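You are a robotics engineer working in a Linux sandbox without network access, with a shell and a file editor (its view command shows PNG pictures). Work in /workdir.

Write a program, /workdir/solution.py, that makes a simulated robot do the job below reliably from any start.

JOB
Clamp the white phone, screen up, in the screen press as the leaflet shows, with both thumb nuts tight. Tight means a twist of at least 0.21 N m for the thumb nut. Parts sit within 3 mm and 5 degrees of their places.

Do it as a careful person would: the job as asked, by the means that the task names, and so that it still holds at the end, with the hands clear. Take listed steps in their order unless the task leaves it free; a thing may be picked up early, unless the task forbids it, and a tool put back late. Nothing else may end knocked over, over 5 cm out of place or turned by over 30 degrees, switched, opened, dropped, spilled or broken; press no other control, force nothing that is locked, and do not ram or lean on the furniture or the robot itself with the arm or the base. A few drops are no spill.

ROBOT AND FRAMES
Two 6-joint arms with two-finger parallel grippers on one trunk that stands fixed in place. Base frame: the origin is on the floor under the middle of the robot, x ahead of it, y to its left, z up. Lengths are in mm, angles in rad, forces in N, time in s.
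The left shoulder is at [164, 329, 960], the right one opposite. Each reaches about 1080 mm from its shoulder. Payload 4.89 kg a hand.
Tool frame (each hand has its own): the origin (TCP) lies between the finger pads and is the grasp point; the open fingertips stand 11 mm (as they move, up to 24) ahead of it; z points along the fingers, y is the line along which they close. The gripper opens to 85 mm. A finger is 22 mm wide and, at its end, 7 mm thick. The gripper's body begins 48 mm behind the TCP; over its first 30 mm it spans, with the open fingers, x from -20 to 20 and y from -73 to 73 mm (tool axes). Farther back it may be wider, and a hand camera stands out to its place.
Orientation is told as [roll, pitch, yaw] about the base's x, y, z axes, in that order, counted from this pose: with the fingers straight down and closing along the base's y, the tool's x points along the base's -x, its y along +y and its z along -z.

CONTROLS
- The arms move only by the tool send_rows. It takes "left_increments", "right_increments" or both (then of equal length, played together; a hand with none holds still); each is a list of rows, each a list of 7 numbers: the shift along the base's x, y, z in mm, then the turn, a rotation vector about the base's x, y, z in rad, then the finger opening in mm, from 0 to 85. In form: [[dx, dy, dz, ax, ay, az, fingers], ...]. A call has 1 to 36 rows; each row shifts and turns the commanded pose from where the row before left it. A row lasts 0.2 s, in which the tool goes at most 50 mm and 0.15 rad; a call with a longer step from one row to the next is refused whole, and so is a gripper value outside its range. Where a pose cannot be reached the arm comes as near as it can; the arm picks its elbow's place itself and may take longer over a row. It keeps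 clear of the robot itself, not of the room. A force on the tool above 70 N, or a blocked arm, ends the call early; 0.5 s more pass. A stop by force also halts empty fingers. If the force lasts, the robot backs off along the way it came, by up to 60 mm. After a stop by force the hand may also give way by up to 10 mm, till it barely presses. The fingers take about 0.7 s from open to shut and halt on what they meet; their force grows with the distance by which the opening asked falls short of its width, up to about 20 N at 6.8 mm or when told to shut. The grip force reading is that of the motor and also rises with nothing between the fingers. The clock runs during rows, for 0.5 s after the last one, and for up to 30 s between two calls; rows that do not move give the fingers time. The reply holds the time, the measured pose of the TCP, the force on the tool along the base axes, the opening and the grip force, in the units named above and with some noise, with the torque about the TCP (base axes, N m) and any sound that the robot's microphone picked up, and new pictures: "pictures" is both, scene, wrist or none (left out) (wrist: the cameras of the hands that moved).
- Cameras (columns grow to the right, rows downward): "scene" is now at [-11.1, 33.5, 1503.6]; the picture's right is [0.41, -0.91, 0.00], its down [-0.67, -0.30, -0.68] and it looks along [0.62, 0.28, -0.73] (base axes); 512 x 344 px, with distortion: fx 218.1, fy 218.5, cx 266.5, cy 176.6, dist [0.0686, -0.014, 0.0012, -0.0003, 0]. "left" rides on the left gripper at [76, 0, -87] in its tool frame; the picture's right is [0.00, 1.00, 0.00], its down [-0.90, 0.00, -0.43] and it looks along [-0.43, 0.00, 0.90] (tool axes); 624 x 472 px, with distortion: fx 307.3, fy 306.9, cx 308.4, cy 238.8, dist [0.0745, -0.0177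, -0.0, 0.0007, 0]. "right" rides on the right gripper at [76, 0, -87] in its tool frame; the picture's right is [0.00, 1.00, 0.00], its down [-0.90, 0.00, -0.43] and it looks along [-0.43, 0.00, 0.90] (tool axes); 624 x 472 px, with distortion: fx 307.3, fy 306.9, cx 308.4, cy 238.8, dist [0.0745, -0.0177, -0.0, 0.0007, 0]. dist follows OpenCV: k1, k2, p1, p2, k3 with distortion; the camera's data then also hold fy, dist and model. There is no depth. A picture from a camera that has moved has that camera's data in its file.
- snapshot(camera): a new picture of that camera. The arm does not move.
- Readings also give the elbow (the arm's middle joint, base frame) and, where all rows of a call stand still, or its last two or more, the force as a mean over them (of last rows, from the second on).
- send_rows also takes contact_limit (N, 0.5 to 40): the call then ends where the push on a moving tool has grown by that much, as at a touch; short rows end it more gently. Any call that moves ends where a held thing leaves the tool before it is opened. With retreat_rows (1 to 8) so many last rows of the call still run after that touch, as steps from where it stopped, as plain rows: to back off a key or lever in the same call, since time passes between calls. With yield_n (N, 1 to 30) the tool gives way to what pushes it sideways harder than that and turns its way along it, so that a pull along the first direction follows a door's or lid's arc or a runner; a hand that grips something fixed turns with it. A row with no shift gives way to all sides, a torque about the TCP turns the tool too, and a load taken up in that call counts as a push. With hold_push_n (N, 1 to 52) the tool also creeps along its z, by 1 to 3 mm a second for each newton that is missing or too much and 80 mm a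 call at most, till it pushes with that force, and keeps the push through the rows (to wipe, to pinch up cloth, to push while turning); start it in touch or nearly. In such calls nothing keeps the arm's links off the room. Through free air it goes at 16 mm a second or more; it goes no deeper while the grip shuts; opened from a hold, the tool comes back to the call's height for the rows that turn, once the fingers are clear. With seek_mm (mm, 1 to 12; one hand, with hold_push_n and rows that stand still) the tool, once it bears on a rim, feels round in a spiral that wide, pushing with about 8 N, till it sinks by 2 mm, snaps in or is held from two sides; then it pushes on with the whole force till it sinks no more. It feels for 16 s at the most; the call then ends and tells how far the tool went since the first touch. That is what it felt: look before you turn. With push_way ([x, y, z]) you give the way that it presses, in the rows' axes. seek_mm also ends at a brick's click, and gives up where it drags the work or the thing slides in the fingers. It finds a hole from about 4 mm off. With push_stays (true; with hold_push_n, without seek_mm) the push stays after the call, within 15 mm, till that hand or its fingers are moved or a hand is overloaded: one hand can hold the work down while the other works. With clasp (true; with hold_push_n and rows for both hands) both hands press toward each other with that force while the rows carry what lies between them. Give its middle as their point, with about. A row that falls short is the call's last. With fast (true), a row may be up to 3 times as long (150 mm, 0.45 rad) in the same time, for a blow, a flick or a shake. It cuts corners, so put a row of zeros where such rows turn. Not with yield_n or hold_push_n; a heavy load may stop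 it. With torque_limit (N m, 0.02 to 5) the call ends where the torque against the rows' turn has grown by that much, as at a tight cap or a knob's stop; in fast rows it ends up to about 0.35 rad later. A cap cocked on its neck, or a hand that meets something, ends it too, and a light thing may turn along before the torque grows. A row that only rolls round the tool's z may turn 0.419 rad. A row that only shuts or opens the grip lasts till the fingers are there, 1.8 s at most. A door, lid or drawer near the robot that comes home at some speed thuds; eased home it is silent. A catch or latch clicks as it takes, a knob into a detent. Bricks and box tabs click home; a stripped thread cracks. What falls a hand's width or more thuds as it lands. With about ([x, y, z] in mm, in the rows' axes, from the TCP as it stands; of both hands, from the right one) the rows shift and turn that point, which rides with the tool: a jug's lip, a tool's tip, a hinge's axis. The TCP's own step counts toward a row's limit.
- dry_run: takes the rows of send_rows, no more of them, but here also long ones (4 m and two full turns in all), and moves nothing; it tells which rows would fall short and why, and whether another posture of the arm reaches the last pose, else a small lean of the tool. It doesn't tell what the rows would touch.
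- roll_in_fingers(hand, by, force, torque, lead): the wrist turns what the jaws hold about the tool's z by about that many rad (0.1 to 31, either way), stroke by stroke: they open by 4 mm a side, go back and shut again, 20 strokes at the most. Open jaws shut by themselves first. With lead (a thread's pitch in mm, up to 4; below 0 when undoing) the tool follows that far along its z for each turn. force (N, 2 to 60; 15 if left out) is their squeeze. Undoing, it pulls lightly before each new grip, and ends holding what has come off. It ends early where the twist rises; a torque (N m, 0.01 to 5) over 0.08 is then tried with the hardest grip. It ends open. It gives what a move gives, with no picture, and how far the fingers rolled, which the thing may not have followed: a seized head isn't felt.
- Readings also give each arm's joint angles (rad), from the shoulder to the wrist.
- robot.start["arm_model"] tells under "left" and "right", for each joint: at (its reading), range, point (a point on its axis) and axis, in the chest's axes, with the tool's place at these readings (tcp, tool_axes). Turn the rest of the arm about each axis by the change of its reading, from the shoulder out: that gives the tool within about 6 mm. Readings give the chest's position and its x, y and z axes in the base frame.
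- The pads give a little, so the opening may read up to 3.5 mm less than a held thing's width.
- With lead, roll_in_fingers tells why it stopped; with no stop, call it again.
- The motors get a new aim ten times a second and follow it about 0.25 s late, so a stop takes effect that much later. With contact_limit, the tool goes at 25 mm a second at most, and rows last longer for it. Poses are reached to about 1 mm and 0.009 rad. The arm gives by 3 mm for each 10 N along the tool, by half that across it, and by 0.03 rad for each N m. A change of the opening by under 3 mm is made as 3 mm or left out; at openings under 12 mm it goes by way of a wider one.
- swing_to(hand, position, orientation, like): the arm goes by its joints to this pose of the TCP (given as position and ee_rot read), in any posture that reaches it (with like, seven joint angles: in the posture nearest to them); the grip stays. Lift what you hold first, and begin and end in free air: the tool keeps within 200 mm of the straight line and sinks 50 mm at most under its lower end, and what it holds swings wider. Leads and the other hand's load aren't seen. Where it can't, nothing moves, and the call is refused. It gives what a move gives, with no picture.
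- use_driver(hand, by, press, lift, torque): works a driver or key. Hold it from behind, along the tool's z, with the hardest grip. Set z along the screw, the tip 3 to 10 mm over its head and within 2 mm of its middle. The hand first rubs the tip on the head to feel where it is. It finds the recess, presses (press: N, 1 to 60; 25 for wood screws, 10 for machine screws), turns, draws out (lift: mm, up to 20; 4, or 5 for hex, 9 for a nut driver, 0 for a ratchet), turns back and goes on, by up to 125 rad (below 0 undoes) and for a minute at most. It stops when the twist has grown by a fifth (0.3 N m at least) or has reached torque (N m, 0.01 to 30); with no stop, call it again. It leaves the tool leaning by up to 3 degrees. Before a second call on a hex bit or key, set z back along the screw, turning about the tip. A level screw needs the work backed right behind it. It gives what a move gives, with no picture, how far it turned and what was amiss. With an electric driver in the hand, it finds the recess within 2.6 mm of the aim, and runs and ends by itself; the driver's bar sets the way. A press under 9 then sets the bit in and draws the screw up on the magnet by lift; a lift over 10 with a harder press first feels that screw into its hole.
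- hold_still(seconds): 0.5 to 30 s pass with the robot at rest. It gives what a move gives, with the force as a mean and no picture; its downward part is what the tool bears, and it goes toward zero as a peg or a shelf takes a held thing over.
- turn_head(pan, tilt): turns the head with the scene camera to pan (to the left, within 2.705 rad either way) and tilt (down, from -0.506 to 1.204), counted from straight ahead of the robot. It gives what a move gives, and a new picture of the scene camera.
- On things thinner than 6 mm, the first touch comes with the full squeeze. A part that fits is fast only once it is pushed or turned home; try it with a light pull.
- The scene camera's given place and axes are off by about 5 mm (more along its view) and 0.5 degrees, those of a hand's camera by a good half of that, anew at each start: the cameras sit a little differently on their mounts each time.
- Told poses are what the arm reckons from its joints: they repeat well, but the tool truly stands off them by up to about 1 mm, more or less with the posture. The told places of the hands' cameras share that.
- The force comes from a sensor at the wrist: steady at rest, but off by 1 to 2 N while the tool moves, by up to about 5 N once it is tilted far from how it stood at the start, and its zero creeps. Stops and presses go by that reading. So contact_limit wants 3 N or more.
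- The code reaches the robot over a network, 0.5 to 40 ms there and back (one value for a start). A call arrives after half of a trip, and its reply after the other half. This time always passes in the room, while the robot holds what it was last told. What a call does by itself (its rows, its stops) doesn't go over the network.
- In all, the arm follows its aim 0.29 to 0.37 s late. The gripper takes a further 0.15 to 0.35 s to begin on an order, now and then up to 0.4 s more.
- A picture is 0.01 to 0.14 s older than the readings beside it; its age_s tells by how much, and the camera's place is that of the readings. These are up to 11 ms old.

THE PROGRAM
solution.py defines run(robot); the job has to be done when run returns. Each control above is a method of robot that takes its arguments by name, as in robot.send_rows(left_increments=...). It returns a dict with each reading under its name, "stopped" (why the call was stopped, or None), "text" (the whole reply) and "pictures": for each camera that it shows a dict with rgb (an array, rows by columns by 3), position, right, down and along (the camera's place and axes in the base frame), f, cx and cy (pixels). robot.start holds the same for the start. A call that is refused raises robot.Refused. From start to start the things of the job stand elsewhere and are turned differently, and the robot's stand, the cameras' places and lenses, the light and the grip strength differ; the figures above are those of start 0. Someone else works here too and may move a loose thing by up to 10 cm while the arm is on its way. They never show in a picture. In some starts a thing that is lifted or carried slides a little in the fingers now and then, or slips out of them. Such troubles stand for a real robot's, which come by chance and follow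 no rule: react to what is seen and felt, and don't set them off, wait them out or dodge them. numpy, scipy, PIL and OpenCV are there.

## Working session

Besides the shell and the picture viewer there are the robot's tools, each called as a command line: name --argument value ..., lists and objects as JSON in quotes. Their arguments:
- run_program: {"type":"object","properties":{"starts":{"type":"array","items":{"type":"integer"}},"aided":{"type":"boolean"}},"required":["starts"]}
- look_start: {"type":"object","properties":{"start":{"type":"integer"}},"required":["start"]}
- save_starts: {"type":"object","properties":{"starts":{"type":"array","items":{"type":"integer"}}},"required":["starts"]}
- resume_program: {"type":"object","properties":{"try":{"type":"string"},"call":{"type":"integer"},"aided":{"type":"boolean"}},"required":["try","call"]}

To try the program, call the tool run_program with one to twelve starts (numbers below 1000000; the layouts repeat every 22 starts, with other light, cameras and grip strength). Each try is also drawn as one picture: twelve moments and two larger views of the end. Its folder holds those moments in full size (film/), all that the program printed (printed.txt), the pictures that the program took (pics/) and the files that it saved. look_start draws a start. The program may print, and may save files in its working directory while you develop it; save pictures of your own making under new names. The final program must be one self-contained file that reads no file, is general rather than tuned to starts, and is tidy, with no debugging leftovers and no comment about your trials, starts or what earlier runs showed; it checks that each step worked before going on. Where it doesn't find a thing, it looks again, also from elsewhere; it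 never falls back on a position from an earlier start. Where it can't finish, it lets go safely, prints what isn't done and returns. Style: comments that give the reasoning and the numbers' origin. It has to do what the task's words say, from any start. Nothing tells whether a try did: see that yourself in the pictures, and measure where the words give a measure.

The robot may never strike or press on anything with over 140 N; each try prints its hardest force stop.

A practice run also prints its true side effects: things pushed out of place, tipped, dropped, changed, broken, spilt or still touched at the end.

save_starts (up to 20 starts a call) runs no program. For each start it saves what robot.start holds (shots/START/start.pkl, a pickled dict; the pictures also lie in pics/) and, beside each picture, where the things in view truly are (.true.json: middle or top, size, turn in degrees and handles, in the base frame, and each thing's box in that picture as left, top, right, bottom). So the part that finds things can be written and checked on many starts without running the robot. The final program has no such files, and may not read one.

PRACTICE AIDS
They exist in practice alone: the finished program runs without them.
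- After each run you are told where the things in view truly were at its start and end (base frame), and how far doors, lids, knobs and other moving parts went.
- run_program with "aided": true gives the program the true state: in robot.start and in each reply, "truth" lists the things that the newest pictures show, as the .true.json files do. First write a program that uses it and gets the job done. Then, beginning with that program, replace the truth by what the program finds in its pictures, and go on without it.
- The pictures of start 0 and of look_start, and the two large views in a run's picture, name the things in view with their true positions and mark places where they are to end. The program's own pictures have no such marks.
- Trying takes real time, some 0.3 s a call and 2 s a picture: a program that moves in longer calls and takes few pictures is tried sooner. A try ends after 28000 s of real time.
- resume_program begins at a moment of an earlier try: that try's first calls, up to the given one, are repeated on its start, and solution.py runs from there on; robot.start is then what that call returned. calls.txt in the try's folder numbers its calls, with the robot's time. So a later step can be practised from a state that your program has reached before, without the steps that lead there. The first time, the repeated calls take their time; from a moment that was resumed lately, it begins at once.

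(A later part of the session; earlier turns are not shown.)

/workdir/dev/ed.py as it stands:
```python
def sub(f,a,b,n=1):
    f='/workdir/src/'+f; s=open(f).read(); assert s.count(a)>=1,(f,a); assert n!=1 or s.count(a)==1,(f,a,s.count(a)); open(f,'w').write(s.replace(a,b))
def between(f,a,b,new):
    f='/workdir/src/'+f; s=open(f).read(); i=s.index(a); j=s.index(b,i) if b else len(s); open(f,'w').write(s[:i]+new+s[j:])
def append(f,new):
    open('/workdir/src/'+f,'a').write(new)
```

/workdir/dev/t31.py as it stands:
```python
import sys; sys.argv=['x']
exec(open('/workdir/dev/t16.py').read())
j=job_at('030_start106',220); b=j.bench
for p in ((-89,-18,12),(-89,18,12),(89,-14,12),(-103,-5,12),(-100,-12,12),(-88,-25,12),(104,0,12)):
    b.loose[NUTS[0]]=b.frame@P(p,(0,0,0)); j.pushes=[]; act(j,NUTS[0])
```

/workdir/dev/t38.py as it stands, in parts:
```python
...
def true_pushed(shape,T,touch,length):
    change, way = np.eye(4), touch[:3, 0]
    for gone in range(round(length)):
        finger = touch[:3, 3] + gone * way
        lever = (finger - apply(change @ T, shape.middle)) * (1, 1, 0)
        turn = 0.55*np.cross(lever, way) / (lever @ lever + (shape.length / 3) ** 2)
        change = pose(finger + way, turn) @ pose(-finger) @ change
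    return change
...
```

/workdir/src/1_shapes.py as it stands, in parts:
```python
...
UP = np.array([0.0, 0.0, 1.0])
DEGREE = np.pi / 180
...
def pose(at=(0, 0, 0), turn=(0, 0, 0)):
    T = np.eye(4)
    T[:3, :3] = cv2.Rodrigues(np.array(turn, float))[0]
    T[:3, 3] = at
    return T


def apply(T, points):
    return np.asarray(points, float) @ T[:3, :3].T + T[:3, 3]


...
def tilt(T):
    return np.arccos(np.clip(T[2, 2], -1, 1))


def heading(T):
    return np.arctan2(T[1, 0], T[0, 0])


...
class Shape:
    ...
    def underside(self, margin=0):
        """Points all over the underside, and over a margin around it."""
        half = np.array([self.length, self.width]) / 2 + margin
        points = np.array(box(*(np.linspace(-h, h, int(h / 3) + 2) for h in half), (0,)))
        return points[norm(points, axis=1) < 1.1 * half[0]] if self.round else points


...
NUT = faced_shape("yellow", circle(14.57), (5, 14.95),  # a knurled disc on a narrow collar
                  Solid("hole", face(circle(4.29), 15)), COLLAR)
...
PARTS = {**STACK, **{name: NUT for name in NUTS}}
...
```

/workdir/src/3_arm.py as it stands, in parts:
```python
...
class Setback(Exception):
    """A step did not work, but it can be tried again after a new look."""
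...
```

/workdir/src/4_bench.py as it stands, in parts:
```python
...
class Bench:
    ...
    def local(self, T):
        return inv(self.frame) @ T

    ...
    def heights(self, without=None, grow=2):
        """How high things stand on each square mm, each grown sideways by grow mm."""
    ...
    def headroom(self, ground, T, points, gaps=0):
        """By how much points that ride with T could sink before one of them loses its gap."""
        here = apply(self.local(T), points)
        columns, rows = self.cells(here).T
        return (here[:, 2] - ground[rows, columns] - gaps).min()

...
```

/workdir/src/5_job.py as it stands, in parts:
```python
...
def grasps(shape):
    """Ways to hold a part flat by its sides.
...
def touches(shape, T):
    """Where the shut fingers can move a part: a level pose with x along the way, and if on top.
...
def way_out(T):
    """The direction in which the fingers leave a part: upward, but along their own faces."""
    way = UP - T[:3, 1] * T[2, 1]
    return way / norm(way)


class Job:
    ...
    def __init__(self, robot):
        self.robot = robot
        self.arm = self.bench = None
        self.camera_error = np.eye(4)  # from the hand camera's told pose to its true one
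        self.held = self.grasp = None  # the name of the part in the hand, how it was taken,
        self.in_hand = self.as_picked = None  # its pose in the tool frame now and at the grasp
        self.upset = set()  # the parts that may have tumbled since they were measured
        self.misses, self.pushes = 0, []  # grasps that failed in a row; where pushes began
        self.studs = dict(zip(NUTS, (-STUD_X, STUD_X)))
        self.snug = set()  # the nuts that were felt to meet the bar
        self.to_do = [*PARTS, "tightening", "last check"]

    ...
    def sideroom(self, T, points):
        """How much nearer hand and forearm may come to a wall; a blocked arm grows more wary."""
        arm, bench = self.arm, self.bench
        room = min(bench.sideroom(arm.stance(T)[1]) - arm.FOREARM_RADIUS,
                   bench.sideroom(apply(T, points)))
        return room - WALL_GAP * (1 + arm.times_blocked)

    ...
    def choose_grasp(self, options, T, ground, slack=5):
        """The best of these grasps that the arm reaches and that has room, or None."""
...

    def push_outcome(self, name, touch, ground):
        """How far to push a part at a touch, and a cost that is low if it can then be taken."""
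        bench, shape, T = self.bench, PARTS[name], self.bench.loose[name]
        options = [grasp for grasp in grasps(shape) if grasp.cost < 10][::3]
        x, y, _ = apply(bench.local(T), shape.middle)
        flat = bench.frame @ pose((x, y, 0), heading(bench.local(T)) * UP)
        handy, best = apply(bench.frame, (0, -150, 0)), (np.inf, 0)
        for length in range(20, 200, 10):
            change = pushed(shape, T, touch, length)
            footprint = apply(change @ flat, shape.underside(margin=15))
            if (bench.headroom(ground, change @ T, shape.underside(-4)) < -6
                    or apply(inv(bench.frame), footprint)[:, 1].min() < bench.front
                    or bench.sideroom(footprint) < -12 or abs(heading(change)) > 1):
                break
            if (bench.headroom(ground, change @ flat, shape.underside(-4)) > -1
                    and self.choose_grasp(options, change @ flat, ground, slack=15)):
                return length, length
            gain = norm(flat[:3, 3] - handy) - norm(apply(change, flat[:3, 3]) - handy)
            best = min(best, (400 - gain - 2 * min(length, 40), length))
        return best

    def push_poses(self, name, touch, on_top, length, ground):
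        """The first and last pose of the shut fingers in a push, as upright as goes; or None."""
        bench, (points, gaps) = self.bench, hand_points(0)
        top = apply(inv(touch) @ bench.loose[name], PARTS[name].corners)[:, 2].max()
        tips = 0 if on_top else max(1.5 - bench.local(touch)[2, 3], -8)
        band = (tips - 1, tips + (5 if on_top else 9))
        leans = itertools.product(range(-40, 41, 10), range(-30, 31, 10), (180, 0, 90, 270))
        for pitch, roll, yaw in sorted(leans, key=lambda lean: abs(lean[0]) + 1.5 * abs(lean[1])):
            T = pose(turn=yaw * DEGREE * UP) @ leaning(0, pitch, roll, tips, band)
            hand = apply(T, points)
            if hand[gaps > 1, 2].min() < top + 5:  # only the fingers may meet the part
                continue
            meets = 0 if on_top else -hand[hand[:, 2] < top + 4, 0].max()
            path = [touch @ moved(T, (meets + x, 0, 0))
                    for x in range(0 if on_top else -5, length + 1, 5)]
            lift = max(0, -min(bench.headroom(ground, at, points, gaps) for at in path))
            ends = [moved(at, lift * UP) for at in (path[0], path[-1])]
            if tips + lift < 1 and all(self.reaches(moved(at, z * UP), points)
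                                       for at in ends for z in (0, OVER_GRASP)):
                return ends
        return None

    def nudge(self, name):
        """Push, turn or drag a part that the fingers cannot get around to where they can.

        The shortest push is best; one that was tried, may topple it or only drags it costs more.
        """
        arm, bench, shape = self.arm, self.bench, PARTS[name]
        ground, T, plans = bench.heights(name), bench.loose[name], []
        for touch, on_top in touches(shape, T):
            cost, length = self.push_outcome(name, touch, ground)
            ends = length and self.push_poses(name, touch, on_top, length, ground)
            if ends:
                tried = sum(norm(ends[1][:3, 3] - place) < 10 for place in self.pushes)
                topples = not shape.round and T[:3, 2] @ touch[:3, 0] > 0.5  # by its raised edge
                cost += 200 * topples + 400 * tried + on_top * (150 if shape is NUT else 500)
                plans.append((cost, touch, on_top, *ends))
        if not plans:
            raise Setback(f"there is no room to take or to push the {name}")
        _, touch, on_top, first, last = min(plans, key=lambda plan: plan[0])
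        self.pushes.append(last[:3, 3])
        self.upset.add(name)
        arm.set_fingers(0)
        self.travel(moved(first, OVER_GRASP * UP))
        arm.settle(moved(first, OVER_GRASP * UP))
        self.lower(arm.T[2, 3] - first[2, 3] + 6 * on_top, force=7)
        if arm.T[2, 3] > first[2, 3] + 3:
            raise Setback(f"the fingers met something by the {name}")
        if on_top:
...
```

```bash
cd /workdir; mkdir -p old/v22; cp -r src old/v22/; cat > /tmp/e.py <<'E'
exec(open('/workdir/dev/ed.py').read())
f='5_job.py'
between(f,'def touches(shape, T):','def way_out(T):','''def touches(shape, T):
    """Where the shut fingers can move a part: a level pose with x along the way, and if on top.

    A push in the middle of a side shifts it, one near the end of a long side turns it. Where no
    finger fits or reaches behind it, it can be dragged any way by its top: by the middle, or by
    the leading end.
    """
    for on_top in (False, True):
        for angle in np.arange(0, 360, 30 if shape.round or on_top else 90) * DEGREE:
            track = pose(turn=(heading(T) + angle) * UP)
            corners = apply(inv(track) @ T, shape.corners)
            if on_top:
                top = corners[corners[:, 2] > corners[:, 2].max() - 3]
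                middle, lead = middle_of(top), middle_of(top[top[:, 0] > top[:, 0].max() - 3])
                for share in {0, max(0, 1 - 10 / (norm(lead - middle) + 1))}:
                    x, y, _ = middle + share * (lead - middle)
                    yield track @ pose((x, y, top[:, 2].max())), True
                continue
            rear = corners[corners[:, 0] < corners[:, 0].min() + 3]
            (_, y, z), side = middle_of(rear), np.ptp(rear[:, 1])
            for share in (0, -0.38, 0.38) if side > 100 and tilt(T) < 10 * DEGREE else (0,):
                yield track @ pose((rear[:, 0].min(), y + share * side, z)), False


def middle_of(points):
    return (points.min(0) + points.max(0)) / 2


def pushed(shape, T, touch, length):
    """The motion of a part that is pushed that far by a fingertip that does not slip on it.

    The bench's friction and the flat finger resist its turning like a drag at its very ends.
    """
    change, way = np.eye(4), touch[:3, 0]
    for gone in range(round(length)):
        finger = touch[:3, 3] + gone * way
        lever = (finger - apply(change @ T, shape.middle)) * (1, 1, 0)
        turn = np.cross(lever, way) / (lever @ lever + (shape.length / 2) ** 2)
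        change = pose(finger + way, turn) @ pose(-finger) @ change
    return change


''')
E
cat dev/ed.py; grep -h -B12 "nudge (" runs/0[23]*/log.txt | grep -E "locate|nudge|contact_limit': 12" | cut -c1-200 | head -5
cat > dev/t39.py <<'E'
"""real pushes: start pose, finger way, end pose"""
import glob,re,numpy as np
def nums(s): return [np.array(x.replace(',',' ').split(),float) for x in re.findall(r'\[([-0-9. e,]+)\]',s)]
for f in sorted(glob.glob('runs/0[123]*/log.txt')):
    L=open(f).read().split('\n')
    for i,l in enumerate(L):
        if ' nudge (' in l and 'nut' not in l:
            a=[x for x in L[:i] if ' locate ' in x][-1]; b=[x for x in L[i:] if ' locate ' in x]
            s=[x for x in L[:i] if "contact_limit" in x][-2:]
            if not b: continue
            A,B=nums(a),nums(b[0]); p0,p1=[nums(x)[0] for x in s]
            way=(p1-p0)[:2]; n=np.linalg.norm(way); way/=n; lever=(p0-A[0])[:2]
            print(f.split('/')[1],a.split()[3],'len',round(n-5),'off',round(lever[0]*way[1]-lever[1]*way[0]),'moved',round((B[0]-A[0])[:2]@way),'turn',round((B[1][2]-A[1][2]+90)%180-90))
E
python3 dev/t39.py
```

```text
def sub(f,a,b,n=1):
    f='/workdir/src/'+f; s=open(f).read(); assert s.count(a)>=1,(f,a); assert n!=1 or s.count(a)==1,(f,a,s.count(a)); open(f,'w').write(s.replace(a,b))
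def between(f,a,b,new):
    f='/workdir/src/'+f; s=open(f).read(); i=s.index(a); j=s.index(b,i) if b else len(s); open(f,'w').write(s[:i]+new+s[j:])
def append(f,new):
    open('/workdir/src/'+f,'a').write(new)
  75.1 #25      send_rows {'contact_limit': 12} [] [914.6, 32.3, 767.4]  F [2.4, 2.2, 0.6] T [-0.09, -0.02, -0.03] 0.0
  77.6 #27  nudge ('green pad',) done 
  61.7 #19  locate green pad [918.17 -28.14 738.56] [ -1.   -0.4 -60.9] local [-185.7    49.63   -0.98] [-1.  -0.4 29.2]
  77.6 #25      send_rows {'contact_limit': 12} [] [908.3, 22.1, 768.0]  F [1.5, -0.1, 2.0] T [0.1, 0.16, 0.09] 0.0
  80.0 #27  nudge ('green pad',) done 
018_start10 phone len 101 off 1 moved 101 turn 4
018_start10 red len 0 off -3 moved 177 turn -1
018_start10 pressure len 5 off 0 moved 135 turn 7
018_start14 phone len 10 off -1 moved 47 turn -1
018_start14 phone len 100 off 0 moved 100 turn 0
018_start17 green len 39 off 49 moved 24 turn 16
018_start19 red len 0 off 6 moved 174 turn -1
018_start19 pressure len 101 off 28 moved -21 turn -3
018_start19 pressure len 149 off 30 moved -3 turn -3
018_start19 pressure len 40 off 0 moved 3 turn 1
018_start19 pressure len 10 off 4 moved 78 turn 3
018_start20 pressure len 70 off 0 moved 66 turn 0
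018_start21 green len 19 off 49 moved 11 turn 8
018_start21 pressure len 0 off -3 moved 174 turn 4
018_start4 red len 113 off 3 moved 104 turn -8
020_start39 green len 40 off 49 moved 24 turn 16
020_start43 green len 19 off 49 moved 11 turn 8
030_start100 pressure len 0 off 9 moved 151 turn -21
030_start103 bridge len 69 off -1 moved 70 turn 0
030_start105 green len 40 off 49 moved 18 turn -1
030_start105 green len 30 off 48 moved 18 turn 13
030_start105 pressure len 170 off 1 moved 126 turn -3
030_start109 green len 19 off 51 moved 11 turn 8
030_start110 pressure len -1 off 8 moved 107 turn -8
031_start105 green len 40 off 48 moved 24 turn 16
031_start109 green len 19 off 49 moved 11 turn 8
031_start43 green len 20 off 49 moved 11 turn 8
038_start108 green len 38 off 49 moved 21 turn 10
038_start108 green len 39 off 48 moved 24 turn 13
```

```bash
cd /workdir; python3 /tmp/e.py; cat > /tmp/e.py <<'E'
exec(open('/workdir/dev/ed.py').read())
f='5_job.py'
sub(f,'''        """How far to push a part at a touch, and a cost that is low if it can then be taken."""
''','''        """How far to push a part at a touch, and a cost that is low if it can then be taken.

        Failing that, it should at least come nearer: what is pushed away may get out of reach.
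        """
''')
sub(f,'''            best = min(best, (400 - gain - 2 * min(length, 40), length))
''','''            best = min(best, (600 - gain * (2 if gain > 0 else 20) - 2 * min(length, 40), length))
''')
between(f,'        ground, T, plans = bench.heights(name), bench.loose[name], []','        self.pushes.append(last[:3, 3])','''        ground, T, best = bench.heights(name), bench.loose[name], (np.inf, None)
        for touch, on_top in touches(shape, T):
            topples = not shape.round and T[:3, 2] @ touch[:3, 0] > 0.5  # by its raised edge
            drawback = 200 * topples + on_top * (150 if shape is NUT else 250)
            if drawback > best[0]:
                continue
            cost, length = self.push_outcome(name, touch, ground)
            ends = cost + drawback < best[0] and self.push_poses(name, touch, on_top, length, ground)
            if ends:
                cost += drawback + 400 * sum(norm(ends[1][:3, 3] - end) < 10 for end in self.pushes)
                if cost < best[0]:
                    best = (cost, (touch, on_top, *ends))
        if best[1] is None:
            raise Setback(f"there is no room to take or to push the {name}")
        touch, on_top, first, last = best[1]
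''')
sub(f,'where pushes began','where pushes ended')
sub(f,'leans = itertools.product(range(-40, 41, 10), range(-30, 31, 10), (180, 0, 90, 270))','leans = itertools.product(range(-40, 41, 10), range(-30, 31, 10), (180, 0, 90, 270))')
E
python3 /tmp/e.py; sed -i 's/turn = 0.55\*np.cross(lever, way) \/ (lever @ lever + (shape.length \/ 3) \*\* 2)/turn = 0.65*np.cross(lever, way) \/ (lever @ lever + (shape.length \/ 3) ** 2)/' dev/t38.py
export OMP_NUM_THREADS=1 OPENBLAS_NUM_THREADS=1; timeout 570 python3 dev/t38.py 13 19 20 21 22 36 54 57 58 59 60 61 62 63 64 65 66 67 68 69 70 72 83 2>&1 | cut -c1-230
```

```text
13 L6 first r1080 (-288,153,0) [there is no room to take or to push the first thumb nut] FAIL 20s
19 L11 green r1121 (-293,168,103) drag65@-47(-257,126,105) OK1 14s
20 L11 green r1106 (-190,192,103) drag56@-107(-202,147,101) OK1 11s
21 L11 green r1118 (-282,169,103) drag56@-77(-272,123,103) OK1 14s
22 L11 press r1068 (-330,92,87) drag36@-33(-304,75,87) OK1 11s
36 L13 first r1003 (126,191,0) drag17@0(140,191,0) push20@60(151,208,-3) OK2 8s
54 L19 green r1022 (-267,144,172) drag26@-68(-256,128,167) OK1 6s
57 L20 green r1079 (-257,166,1) drag85@-59(-212,116,-14) OK1 12s
58 L20 green r1056 (-255,141,1) drag65@-59(-221,104,-11) OK1 8s
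59 L20 green r1056 (-250,144,1) drag65@-59(-216,107,-11) OK1 8s
60 L20 green r1040 (-236,133,1) drag56@-59(-207,102,-9) OK1 8s
61 L20 green r1056 (-271,133,1) drag65@-59(-236,96,-11) OK1 9s
62 L20 green r1086 (-238,183,1) drag17@-59(-229,174,-3) drag85@-93(-232,101,-3) OK2 21s
63 L20 green r1052 (-258,136,1) drag56@-59(-229,104,-9) OK1 9s
64 L20 green r1051 (-263,132,1) drag56@-59(-234,101,-9) OK1 9s
65 L20 green r1044 (-277,116,1) drag185@1(-120,118,1) drag26@-59(-107,104,-4) OK2 16s
66 L20 green r1067 (-285,138,1) drag65@-59(-251,100,-11) OK1 10s
67 L20 green r1060 (-283,132,1) drag105@-29(-204,92,-3) OK1 10s
68 L20 green r1045 (-268,123,1) drag85@-29(-203,90,-2) OK1 9s
69 L20 green r1061 (-239,155,1) drag46@-89(-238,116,1) push40@-89(-244,89,-14) OK2 13s
70 L20 green r1045 (-265,124,1) drag56@-59(-237,92,-9) OK1 8s
72 L21 green r961 (-132,92,29) drag26@-91(-136,73,34) OK1 6s
83 L21 green r958 (-110,96,29) push80@119(-142,137,60) OK1 2s
```

```bash
cd /workdir; grep -E "locate pressure|nudge|contact_limit': (12|7)" runs/018_start19/log.txt | sed -n '/locate pressure/,$p' | cut -c1-200 | head -40
```

```text
 523.9 #217 locate pressure plate [ 692.24 -510.3   738.56] [-0.3 -0.5 -2.5] local [ 195.75 -176.41   -1.28] [-0.3 -0.5 87.5]
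 624.3 #253 locate pressure plate [850.88  10.6  753.58] [11.1 -2.   0.2] local [-325.13  -17.68   13.64] [11.1 -2.  90.1]
 624.3 #253 !! nudge there is no room to take or to push the pressure plate
 655.9 #262 locate pressure plate [850.62  12.87 756.77] [ 9.5 -3.7  1.3] local [-327.39  -17.93   16.84] [ 9.5 -3.7 91.3]
 757.4 #294 locate pressure plate [844.54  32.78 762.78] [33.6  2.5  2.1] local [-347.31  -24.01   22.84] [33.6  2.5 92. ]
 855.0 #325 locate pressure plate [868.45  89.48 778.16] [-20.4 -27.8 121.7] local [-404.01   -0.09   38.21] [ -20.4  -27.8 -148.3]
 951.7 #356 locate pressure plate [845.09  96.15 803.7 ] [ 21.8  13.  -66.4] local [-410.69  -23.46   63.74] [21.8 12.9 23.6]
 972.5 #362     send_rows {'contact_limit': 7} [] [785.6, 162.3, 830.2]  F [0.0, 1.7, 0.1] T [-0.25, -0.03, -0.02] 0.0
 977.5 #363     send_rows {'contact_limit': 12} [] [827.9, 65.6, 829.6]  F [-0.4, 1.2, -0.6] T [-0.18, -0.08, -0.02] 0.0
 980.0 #365 nudge ('pressure plate',) done 
1001.0 #373 locate pressure plate [833.54 113.89 817.57] [-17.3 -21.9 110.2] local [-428.43  -35.     77.61] [ -17.3  -21.9 -159.8]
1056.2 #391 locate pressure plate [807.06 172.32 825.45] [ 25.    8.8 -76. ] local [-486.87  -61.47   85.48] [25.   8.8 13.9]
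1131.7 #417 locate pressure plate [801.97 167.48 825.51] [ 27.9   7.8 -75.6] local [-482.02  -66.57   85.54] [27.9  7.8 14.4]
1184.1 #436 locate pressure plate [796.66 166.64 825.48] [-26.8  -8.6 104.6] local [-481.19  -71.87   85.52] [ -26.8   -8.6 -165.4]
1202.6 #440     send_rows {'contact_limit': 7} [] [741.4, 258.0, 846.2]  F [-0.4, 1.4, -0.8] T [-0.17, -0.12, -0.06] 0.0
1209.7 #441     send_rows {'contact_limit': 12} [] [781.4, 109.6, 846.6]  F [-0.6, 1.8, -0.6] T [-0.24, -0.13, -0.1] 0.0
1212.2 #443 nudge ('pressure plate',) done 
1233.4 #451 locate pressure plate [797.54 169.62 825.3 ] [-17.2 -10.1 101.8] local [-484.17  -70.99   85.33] [ -17.2  -10.1 -168.2]
1286.3 #469 locate pressure plate [792.93 165.49 825.34] [ 21.9   6.7 -76.2] local [-480.04  -75.61   85.38] [21.9  6.7 13.8]
1338.1 #488 locate pressure plate [793.66 162.11 825.21] [-19.6  -8.4 103.4] local [-476.66  -74.88   85.24] [ -19.6   -8.4 -166.6]
1413.0 #515 locate pressure plate [789.87 161.48 825.31] [-20.5  -7.9 102.6] local [-476.03  -78.67   85.34] [ -20.5   -7.9 -167.4]
1431.8 #519     send_rows {'contact_limit': 7} [] [740.5, 151.1, 836.7]  F [-0.2, 1.5, -0.5] T [-0.22, -0.07, -0.03] 0.0
1434.7 #520     send_rows {'contact_limit': 12} [] [784.5, 160.7, 836.8]  F [-0.4, 0.8, -0.6] T [-0.14, -0.09, -0.03] 0.0
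1437.2 #522 nudge ('pressure plate',) done 
1457.0 #530 locate pressure plate [793.49 156.92 825.19] [ 15.4   9.1 -76.6] local [-471.47  -75.05   85.22] [15.4  9.1 13.4]
1506.7 #548 locate pressure plate [788.2  161.68 825.34] [ 20.4   8.1 -77.7] local [-476.23  -80.33   85.37] [20.4  8.1 12.3]
1553.1 #564 locate pressure plate [786.26 160.47 825.34] [-20.1  -8.5 103.7] local [-475.02  -82.28   85.37] [ -20.1   -8.5 -166.4]
1604.6 #582 locate pressure plate [783.6  164.16 825.25] [ 22.7   6.4 -75.5] local [-478.71  -84.93   85.29] [22.7  6.4 14.4]
1622.5 #586     send_rows {'contact_limit': 7} [] [755.3, 244.4, 854.1]  F [0.0, 1.3, -0.8] T [-0.19, -0.06, -0.06] 0.0
1630.3 #587     send_rows {'contact_limit': 12} [] [798.9, 71.9, 854.2]  F [-0.5, 1.3, -0.9] T [-0.18, -0.12, -0.07] 0.0
1631.8 #588     send_rows {'contact_limit': 12} [] [801.9, 57.5, 853.8]  F [-0.1, 2.0, -0.8] T [-0.28, -0.06, -0.1] 0.0
1634.3 #590 nudge ('pressure plate',) done 
1655.2 #598 locate pressure plate [808.95  89.29 825.18] [ 17.6  -1.5 -72.5] local [-403.84  -59.6    85.22] [17.6 -1.5 17.5]
1706.0 #616 locate pressure plate [806.07  95.65 825.06] [ 23.2  -2.8 -70.8] local [-410.2   -62.48   85.1 ] [23.2 -2.8 19.2]
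1747.0 #627 locate pressure plate [786.22 165.68 825.04] [-15.4  -6.9 103.8] local [-480.23  -82.31   85.07] [ -15.4   -6.9 -166.2]
1798.2 #645 locate pressure plate [783.82 161.51 825.3 ] [-21.6  -7.6 104.3] local [-476.06  -84.71   85.33] [ -21.6   -7.6 -165.7]
1817.8 #649     send_rows {'contact_limit': 7} [] [824.1, 170.9, 857.9]  F [0.0, 1.4, -0.1] T [-0.21, -0.02, -0.08] 0.0
1824.2 #650     send_rows {'contact_limit': 12} [] [692.6, 136.9, 858.1]  F [-0.2, 1.2, -0.2] T [-0.17, -0.06, -0.07] 0.0
1826.8 #652 nudge ('pressure plate',) done 
```

```bash
cd /workdir; cat > /tmp/e.py <<'E'
exec(open('/workdir/dev/ed.py').read())
f='5_job.py'
between(f,'    def push_outcome(','    def push_poses(','''    def push_outcome(self, name, touch, ground):
        """How far to push a part at a touch, and a cost that is low if it can then be taken.

        Failing that, it should come nearer to a handy place. Each mm that it goes farther out
        than an upright hand reaches costs dearly, since from there it may never come back.
        """
        arm, bench, shape, T = self.arm, self.bench, PARTS[name], self.bench.loose[name]
        options = [grasp for grasp in grasps(shape) if grasp.cost < 10][::3]
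        x, y, _ = apply(bench.local(T), shape.middle)
        flat = bench.frame @ pose((x, y, 0), heading(bench.local(T)) * UP)
        handy, best = apply(bench.frame, (0, -150, 0)), (np.inf, 0)
        far = max(norm((flat[:3, 3] - arm.base)[:2]), arm.links + arm.knuckle)
        for length in range(20, 200, 10):
            change = pushed(shape, T, touch, length)
            footprint = apply(change @ flat, shape.underside(margin=15))
            if (bench.headroom(ground, change @ T, shape.underside(-4)) < -6
                    or apply(inv(bench.frame), footprint)[:, 1].min() < bench.front
                    or bench.sideroom(footprint) < -12 or abs(heading(change)) > 1):
                break
            place = apply(change, flat[:3, 3])
            loss = 30 * max(0, norm((place - arm.base)[:2]) - far)
            if (bench.headroom(ground, change @ flat, shape.underside(-4)) > -1
                    and self.choose_grasp(options, change @ flat, ground, slack=15)):
                return length + loss, length
            gain = norm(flat[:3, 3] - handy) - norm(place - handy)
            best = min(best, (400 - gain - 2 * min(length, 40) + loss, length))
        return best

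''')
sub(f,'''        for touch, on_top in touches(shape, T):
            topples = not shape.round and T[:3, 2] @ touch[:3, 0] > 0.5  # by its raised edge
            drawback = 200 * topples + on_top * (150 if shape is NUT else 250)
            if drawback > best[0]:
                continue
            cost, length = self.push_outcome(name, touch, ground)
            ends = cost + drawback < best[0] and self.push_poses(name, touch, on_top, length, ground)
            if ends:
                cost += drawback + 400 * sum(norm(ends[1][:3, 3] - end) < 10 for end in self.pushes)
''','''        leans = not shape.round and tilt(T) > 10 * DEGREE
        for touch, on_top in touches(shape, T):
            topples = leans and T[:3, 2] @ touch[:3, 0] > 0.5  # by its raised edge
            drawback = 200 * topples + on_top * (500 if leans else 150)
            if drawback > best[0]:
                continue
            cost, length = self.push_outcome(name, touch, ground)
            cost += drawback
            ends = cost < best[0] and self.push_poses(name, touch, on_top, length, ground)
            if ends:
                cost += 400 * sum(norm(ends[1][:3, 3] - place) < 10 for place in self.pushes)
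''')
E
python3 /tmp/e.py
export OMP_NUM_THREADS=1 OPENBLAS_NUM_THREADS=1; timeout 570 python3 dev/t38.py > dev/t38_new.out 2>&1; grep -v "OK1" dev/t38_new.out | cut -c1-230; grep -c OK1 dev/t38_new.out;  python3 dev/t16.py go; python3 dev/t31.py
```

```text
13 L6 first r1080 (-288,153,0) [there is no room to take or to push the first thumb nut] FAIL 19s
36 L13 first r1003 (126,191,0) drag17@0(140,191,0) drag17@0(154,191,0) OK2 11s
62 L20 green r1086 (-238,183,1) drag17@-59(-229,174,-3) drag85@-93(-232,101,-3) OK2 21s
65 L20 green r1044 (-277,116,1) drag185@1(-120,118,1) drag26@-59(-107,104,-4) OK2 15s
69 L20 green r1061 (-239,155,1) drag46@-89(-238,116,1) push40@-89(-244,89,-14) OK2 14s
83 L21 green r958 (-110,96,29) push40@-151(-145,77,29) push20@-61(-136,67,37) OK2 6s
85
green pad at [-205.86   74.03   -0.19] [-0.12 -0.01 24.87]
  pushed to [-184.83   28.67   -0.19] [-0.12 -0.01 24.87] tool [-200.01   61.41   60.04] [  0.   -30.   114.87]
   t 1.3
green pad at [-184.83   28.67   -0.19] [-0.12 -0.01 24.87]
  grasp 6.0 False False 59.4 [ 0.   -0.59 21.78] [2. 0. 0.] tool [-184.61   28.18   21.59] [ 1.88 -0.01 24.87]
  laid [ -48.  -110.    -3.4] [0.   0.   9.87] stance [  2.   0. -90.]
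   t 0.7
green pad at [-184.29   48.45   -0.16] [-0.13  0.02 29.33]
  pushed to [-174.73   38.58   -0.16] [-0.13  0.01 36.94] tool [-236.18   41.26   60.09] [ -0.   -20.01 119.33]
   t 1.5
green pad at [-174.73   38.58   -0.16] [-0.13  0.01 36.94]
  grasp 1.5 True False 59.4 [-1.79  0.   22.7 ] [  0. -15.   0.] tool [-176.18   37.55   22.53] [ -0.13 -14.99  36.97]
  laid [-204.    -2.    -3.4] [ 0.    0.   21.94] stance [ -0. -15. -91.]
   t 2.1
green pad at [-81.11  51.12  20.79] [-46.92   0.    20.63]
  pushed to [-183.98   12.19   20.76] [-46.92   0.    20.79] tool [-109.43   43.74   71.93] [ 0.   -0.01 20.63]
   t 0.6
green pad at [  0. -57.  21.] [45.  0.  0.]
  grasp 14.9 False True 57.5 [ 0.    3.34 11.51] [ 24.   0. 180.] tool [ -0.   -62.77  31.5 ] [-21.   0. 180.]
  laid [   0.  -110.     8.6] [18.  0. -0.] stance [-6.  1. 85.]
   t 1.3
green pad at [ 0. 57. 21.] [-45.   0.   0.]
  grasp 13.8 False True 8 [ -0.  -39.4   4. ] [-90.   0. 180.] tool [-0.   31.97 51.69] [-45.   0. 180.]
  laid [ 276.   -158.     13.33] [ -34.    0. -105.] stance [-25. -52. -31.]
   t 2.2
green pad at [  0. -48.  26.] [62.  0.  0.]
  pushed to [ -0. -88.  26.] [62.  0. -0.] tool [ -0.01 -59.41  98.06] [-0.01 -0.01 90.  ]
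   t 1.0
green pad at [ 0.  -0.  26.5] [29.  0.  0.]
  grasp 7.5 False False 59.4 [ 0.    1.06 22.71] [  3.5   0.  180. ] tool [  0.   -10.09  46.88] [-25.5   0.  180. ]
  laid [  0.  -98.   -3.4] [-0.  0. -0.] stance [-3.  0. 85.]
   t 0.5
green pad at [ 0.  -0.  26.5] [-29.   0.   0.]
  grasp 12.9 False True 59.8 [ 1.67 -2.72 16.81] [ -12.18   -9.78 -177.9 ] tool [ 1.67  5.77 42.52] [ 17.25  -9.56 177.05]
  laid [   0.   -110.      5.13] [-4.58 -3.88 -0.5 ] stance [ 8.  6. 86.]
   t 0.6
green pad at [10.  0. 27.] [ -0. -13.  -0.]
  grasp 0.0 True False 59.4 [ 0.    0.   20.51] [  0.   0. 180.] tool [ 5.39  0.   46.98] [  0.  13. 180.]
  laid [  0.  -98.   -3.4] [ 0.  0. -0.] stance [-0.  0. 84.]
   t 0.4
green pad at [  0. -20.  41.] [0. 0. 4.]
  grasp 0.0 True False 59.4 [ 0.    0.   20.51] [  0.   0. 180.] tool [  0.   -20.    61.51] [   0.    0. -176.]
  laid [  0.  -98.   -3.4] [0. 0. 4.] stance [-0.  0. 88.]
   t 0.4
first thumb nut at [-90. -90.  15.] [180.   0.   0.]
  grasp 9.8 False True 29.1 [  5.36   5.36 -11.56] [-180.   40. -135.] tool [-84.64 -95.36  26.56] [  0. -40. 135.]
  laid [-108.   -206.     13.03] [  0. -78.  -0.] stance [ -9.  62. -80.]
   t 1.1
first thumb nut at [-90.  -90.   14.3] [90.  0. 30.]
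  grasp 10.2 False True 29.1 [ 0.   17.34 16.33] [ 0. 60. 90.] tool [ -81.84 -104.14   31.64] [  0. -30. 120.]
  laid [ -96.   -170.      1.49] [  0.  14. 165.] stance [  14.   44. -109.]
   t 0.8
first thumb nut at [-90.  70.  15.] [180.   0.   0.]
  grasp 10.8 False True 29.1 [  1.64   6.13 -12.34] [-180.   30. -105.] tool [-88.36  63.87  27.34] [  0. -30. 105.]
  laid [-228.    -38.     12.12] [  0. -88.  15.] stance [-17.  61. -70.]
   t 1.0
first thumb nut at [-95. -30.  27.] [180.   0.   0.]
  pushed to [-121.    -30.     26.99] [180.    -0.     0.01] tool [-125.01  -30.01   75.2 ] [-0.01 -0.01 90.  ]
   t 2.0
first thumb nut at [-95. -30.  12.] [-0.  0. -0.]
  pushed to [-73.21 -63.27  12.  ] [-0.   -0.    8.87] tool [-113.43  -53.78   67.56] [-30.39  -8.65 125.04]
   t 2.0
first thumb nut at [95.  30.  26.3] [90.  0.  0.]
  pushed to [121.    30.    26.31] [90.    0.   -0.01] tool [124.99  29.54  89.54] [-9.99 -0.01 -0.  ]
   t 1.5
bridge bar at [   0. -200.   12.] [90.  0.  0.]
  grasp 13.8 False True 9.9 [ 0.   21.58  4.95] [ 90.   0. 180.] tool [   0.   -204.95   33.58] [  0.   0. 180.]
  laid [   0.   -170.      9.11] [56.  0. -0.] stance [-34.   3.  86.]
   t 0.8
first thumb nut at [-89. -18.  12.] [-0.  0. -0.]
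  pushed to [-112.1   -57.77   12.  ] [ 0.   -0.    1.88] tool [-129.93  -89.76   74.03] [ 31.56 -17.22 -40.31]
   t 2.2
first thumb nut at [-89.  18.  12.] [-0.  0. -0.]
   there is no room to take or to push the first thumb nut
   t 2.6
first thumb nut at [ 89. -14.  12.] [-0.  0. -0.]
   there is no room to take or to push the first thumb nut
   t 1.9
first thumb nut at [-103.   -5.   12.] [-0.  0. -0.]
   there is no room to take or to push the first thumb nut
   t 3.5
first thumb nut at [-100.  -12.   12.] [-0.  0. -0.]
   there is no room to take or to push the first thumb nut
   t 3.4
first thumb nut at [-88. -25.  12.] [-0.  0. -0.]
  pushed to [-124.    -25.     12.01] [ 0. -0.  0.] tool [-127.99  -43.92   74.3 ] [ -20.     -0.01 -180.  ]
   t 1.6
first thumb nut at [104.  -0.  12.] [-0.  0. -0.]
  grasp 0.0 True False 29.1 [ 0.    0.   26.99] [0. 0. 0.] tool [104.     0.    38.99] [-0.  0. -0.]
  laid [144.   -2.   -3.1] [  0.   0. 180.] stance [ -0.  -0. -85.]
   t 0.4
```

```bash
cd /workdir; export OMP_NUM_THREADS=1; cp src/5_job.py /tmp/new_job.py; cp old/v22/src/5_job.py src/5_job.py; echo OLD; python3 dev/t31.py | grep -v "   t"; cp /tmp/new_job.py src/5_job.py
cat > /tmp/e.py <<'E'
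exec(open('/workdir/dev/ed.py').read())
f='5_job.py'
sub(f,'max(0, 1 - 10 / (norm(lead - middle) + 1))}:','max(0, 1 - 5 / (norm(lead - middle) + 1))}:')
E
python3 /tmp/e.py; echo NEW; python3 dev/t31.py | grep -v "   t"
```

```text
OLD
first thumb nut at [-89. -18.  12.] [-0.  0. -0.]
  pushed to [-128.84  -41.     12.  ] [ 0. -0.  0.] tool [-131.63  -75.41   72.46] [ 37.01 -33.82   7.24]
first thumb nut at [-89.  18.  12.] [-0.  0. -0.]
first thumb nut at [ 89. -14.  12.] [-0.  0. -0.]
  pushed to [ 89. -60.  12.] [ 0. -0.  0.] tool [  89.01 -100.47   71.25] [ -30.     -0.01 -180.  ]
first thumb nut at [-103.   -5.   12.] [-0.  0. -0.]
first thumb nut at [-100.  -12.   12.] [-0.  0. -0.]
  pushed to [-100.  -58.   12.] [ 0. -0.  0.] tool [-99.99 -98.47  71.25] [ -30.     -0.01 -180.  ]
first thumb nut at [-88. -25.  12.] [-0.  0. -0.]
  pushed to [-124.    -25.     12.01] [ 0.   -0.    0.01] tool [-127.99  -43.92   74.3 ] [ -20.     -0.01 -180.  ]
first thumb nut at [104.  -0.  12.] [-0.  0. -0.]
  grasp 0.0 True False 29.1 [ 0.    0.   26.99] [0. 0. 0.] tool [104.     0.    38.99] [-0.  0. -0.]
  laid [144.   -2.   -3.1] [  0.   0. 180.] stance [ -0.  -0. -85.]
NEW
first thumb nut at [-89. -18.  12.] [-0.  0. -0.]
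  pushed to [-128.63  -41.32   12.  ] [-0.   0.  -2.6] tool [-131.27  -75.79   72.46] [ 37.01 -33.82   7.24]
first thumb nut at [-89.  18.  12.] [-0.  0. -0.]
first thumb nut at [ 89. -14.  12.] [-0.  0. -0.]
  pushed to [ 89. -60.  12.] [ 0. -0.  0.] tool [  89.01 -100.59   71.25] [ -30.     -0.01 -180.  ]
first thumb nut at [-103.   -5.   12.] [-0.  0. -0.]
first thumb nut at [-100.  -12.   12.] [-0.  0. -0.]
  pushed to [-100.  -58.   12.] [ 0. -0.  0.] tool [-99.99 -98.59  71.25] [ -30.     -0.01 -180.  ]
first thumb nut at [-88. -25.  12.] [-0.  0. -0.]
  pushed to [-124.    -25.     12.01] [ 0. -0.  0.] tool [-127.99  -43.92   74.3 ] [ -20.     -0.01 -180.  ]
first thumb nut at [104.  -0.  12.] [-0.  0. -0.]
  grasp 0.0 True False 29.1 [ 0.    0.   26.99] [0. 0. 0.] tool [104.     0.    38.99] [-0.  0. -0.]
  laid [144.   -2.   -3.1] [   0.    0. -180.] stance [ -0.  -0. -85.]
```

```bash
cd /workdir; cat dev/x_lever.py | cut -c1-220; cat dev/t34.py; python3 dev/t34.py 2>&1 | cut -c1-250 | tail -30
```

```text
def _side(j, tag):
    b = j.bench
    vs = [j.look_at(apply(b.frame, (0, 0, 55)), 215, 0, p) for p in (1.0, 0.0)]
    f = Fit(vs, BAR, j.seat('bridge bar'), b.things('bridge bar'), ANYHOW / 5)
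    p = Fit(vs, PLATE, j.seat('pressure plate'), b.things('pressure plate'), ANYHOW / 5)
    z = [round(b.local(Fit(vs, NUT, j.seat(n), b.things(n), ON_STUD).T)[2, 3], 2) for n in NUTS if n in b.seated]
    LOG('Z', tag, 'bar', _s(b.local(f.T)), 'ends', apply(b.local(f.T), [(-90, 0, 0), (90, 0, 0)])[:, 1:].ravel(), 'plate', _s(b.local(p.T)), 'nuts', np.array(z))
    LOG('Z', [(t['name'][:5], t['centre'][2], t['yaw'], t['foot_top_z']) for t in _calls[-1][2].get('truth', []) if t['name'][:5] in ('thumb', 'bridg', 'press', 'white')])
def _turn(j, n, steps):
    a = j.arm; j.take_nut(n, SEAT_HEIGHT[n]); a.set_fingers(0); out = []; y0 = None
    def yaws():
        ts = [t for t in _calls[-1][2].get('truth', []) if 'nut' in t['name']]
        return np.array([min(ts, key=lambda t: norm(t['centre'] - j.seat(k)[:3, 3]))['yaw'] for k in NUTS]) if ts else np.zeros(2)
    y0 = yaws()
    for s in steps:
        a.follow([moved(a.aim, turn=-s * DEGREE * UP)]); d = (y0 - yaws() + 180) % 360 - 180
        out.append(f'{round(100 * a.torque[2])}@{d[NUTS.index(n)]:.0f}')
    a.set_fingers(42); j.rise(); LOG('Z', n[:6], steps[0], ' '.join(out), d)
_mount = Job.mount
def _m(j, n):
    r = _mount(j, n)
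    if r and n == 'bridge bar': _side(j, 'bare')
    return r
Job.mount = _m
_work = Job.work
def _w(j):
    _work(j); _side(j, 'tight')
    _turn(j, NUTS[1], [-4] * 36); _turn(j, NUTS[0], [4] * 37); _turn(j, NUTS[0], [4] * 20); _side(j, 'end')
Job.work = _w
import glob,re
for f in sorted(glob.glob('/workdir/runs/0[23]*/log.txt')):
    out=[]; seen=False
    for l in open(f):
        m=re.search(r'locate (first|second) thumb nut .* local \[([-\d. ]+)\]',l)
        if m:
            x,y,z=map(float,m[2].split())
            if 55<z<69: out.append(f'{m[1][0]}@{z:.1f}')
        m=re.search(r"roll_in_fingers (\{.*?\}) \['fingers rolled: ([-\d.]+)', 'strokes: (\d+)'(.*?)\]",l)
        if m and out:
            st=m[4]; tag='H' if 'too hard' in st else 'T' if 'asked' in st else 'S' if 'stopped' in st else ''
            out.append(('s:' if 'torque' in m[1] else 'r:')+f'{float(m[2]):.1f}{tag}'); seen|='torque' in m[1]
    if seen: print(f.split('/')[-2].ljust(13),' '.join(out))
031_start108  f@66.2 r:14.7 f@63.4 r:19.7 s@66.6 r:16.8 s@63.0 s:2.6 s:2.6 s:1.7T s:1.8T
031_start109  f@66.5 r:16.1 f@63.5 r:19.7 s@65.8 r:12.6 s@63.5 s:2.6 s:1.4T s:0.2T s:0.0T
031_start111  f@66.7 r:17.1 f@63.5 r:19.7 s@66.1 r:13.9 s@63.2 s:2.0T s:0.2T
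031_start23   f@66.2 r:14.4 f@63.5 r:19.7 s@66.6 r:16.6 s@63.4 s:0.8T s:0.2T
031_start24   f@66.0 r:13.7 f@63.0 r:19.7 s@66.5 r:16.0 s@63.3 s:2.1T s:0.3T
031_start29   f@66.8 r:13.0H f@64.4 r:19.7 s@65.9 r:13.0 s@63.6 s:2.6 s:0.0T s:2.6 s:0.0T s:2.6 s:0.0T s:1.9T s:0.0T
031_start43   f@66.4 r:15.8 f@63.1 r:19.7 s@66.5 r:16.0 s@63.1 s:0.5T s:0.0T
036_start47   f@66.7 r:16.9 f@63.5 r:19.7 s@66.2 r:14.8 s@63.4 s:0.6T s:0.1T
036_start53   f@66.8 r:17.8 f@63.0 r:19.7 s@66.3 r:14.9 s@63.4 s:0.1T s:0.3T
036_start54   f@66.5 r:16.2 f@63.3 r:19.7 s@66.1 r:14.1 s@63.5 s:1.9T s:0.0T
036_start56   f@66.3 r:15.0 f@63.0 r:19.7 s@66.2 r:14.7 s@63.2 s:1.8T s:1.0T
036_start57   f@66.2 r:14.4 f@63.2 r:19.7 s@66.9 r:18.0 s@63.3 s:0.1T s:0.0T
036_start60   f@65.8 r:12.8 f@63.2 r:19.7 s@66.0 r:13.6H s@64.0 s:0.3T s:2.6 s:0.3T s:2.6 s:0.3T s:2.6 s:0.3T s:2.6 s:0.3T s:1.9T
036_start62   f@65.9 r:13.0 f@63.4 r:19.7 s@66.7 r:17.1 s@63.4 s:0.7T s:0.1T
036_start70   f@67.1 r:19.3 f@63.4 r:19.7 s@65.8 r:12.6 s@63.8 s:0.1T s:0.0T
036_start73   f@66.4 r:15.8 f@63.3 r:19.7 s@66.3 r:15.2 s@63.3 s:1.4T s:0.0T
036_start75   f@66.3 r:15.3 f@63.4 r:19.7 s@66.4 r:15.7 s@63.4 s:2.0T s:0.3T
036_start78   f@66.2 r:12.3H f@63.7 r:19.7 s@66.2 r:14.8 s@63.2 s:2.6 s:0.0T s:2.6 s:0.2T s:2.6 s:0.2T s:0.6T s:0.0T s:0.0T s:0.0T
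036_start79   f@66.5 r:16.0 f@63.3 r:19.7 s@66.5 r:15.8 s@63.0 s:1.1T s:0.0T
038_start106  f@66.6 r:16.7 f@63.0 r:19.7 s@66.3 r:15.2 s@63.1 s:0.5T s:0.0T
038_start111  f@67.1 r:19.0 f@63.1 r:19.7 s@66.1 r:13.4H s@63.6 s:0.0T s:0.0T
038_start23   f@66.3 r:15.0 f@63.2 r:19.7 s@66.6 r:16.4 s@63.1 s:1.1T s:1.8T
038_start29   f@66.7 r:17.2 f@63.4 r:19.7 s@66.0 r:13.4 s@63.5 s:2.0T s:0.0T
038_start47   f@66.3 r:15.1 f@63.1 r:19.7 s@67.1 r:17.0H s@63.0 s:0.5T s:0.1T
038_start60   f@66.5 r:16.4 f@63.1 r:19.7 s@66.3 r:15.1 s@63.6 s:0.3T s:0.0T
038_start62   f@66.5 r:15.8 f@63.1 r:19.7 s@66.0 r:13.5 s@64.1 r:3.4H s@63.5 s:0.1T s:0.0T
038_start70   f@67.0 r:18.8 f@63.1 r:19.7 s@66.3 r:14.5H s@62.9 s:0.1T s:0.0T
038_start73   f@66.9 r:17.9 f@63.5 r:19.7 s@66.3 r:15.1 s@63.6 s:0.0T s:0.0T
038_start75   f@66.2 r:14.4 f@63.9 r:19.7 s@66.3 r:15.3 s@63.3 s:2.0T s:0.3T
038_start78   f@66.7 r:17.0 f@63.1 r:19.7 s@66.2 r:14.7 s@63.6 s:0.6T s:0.0T
```

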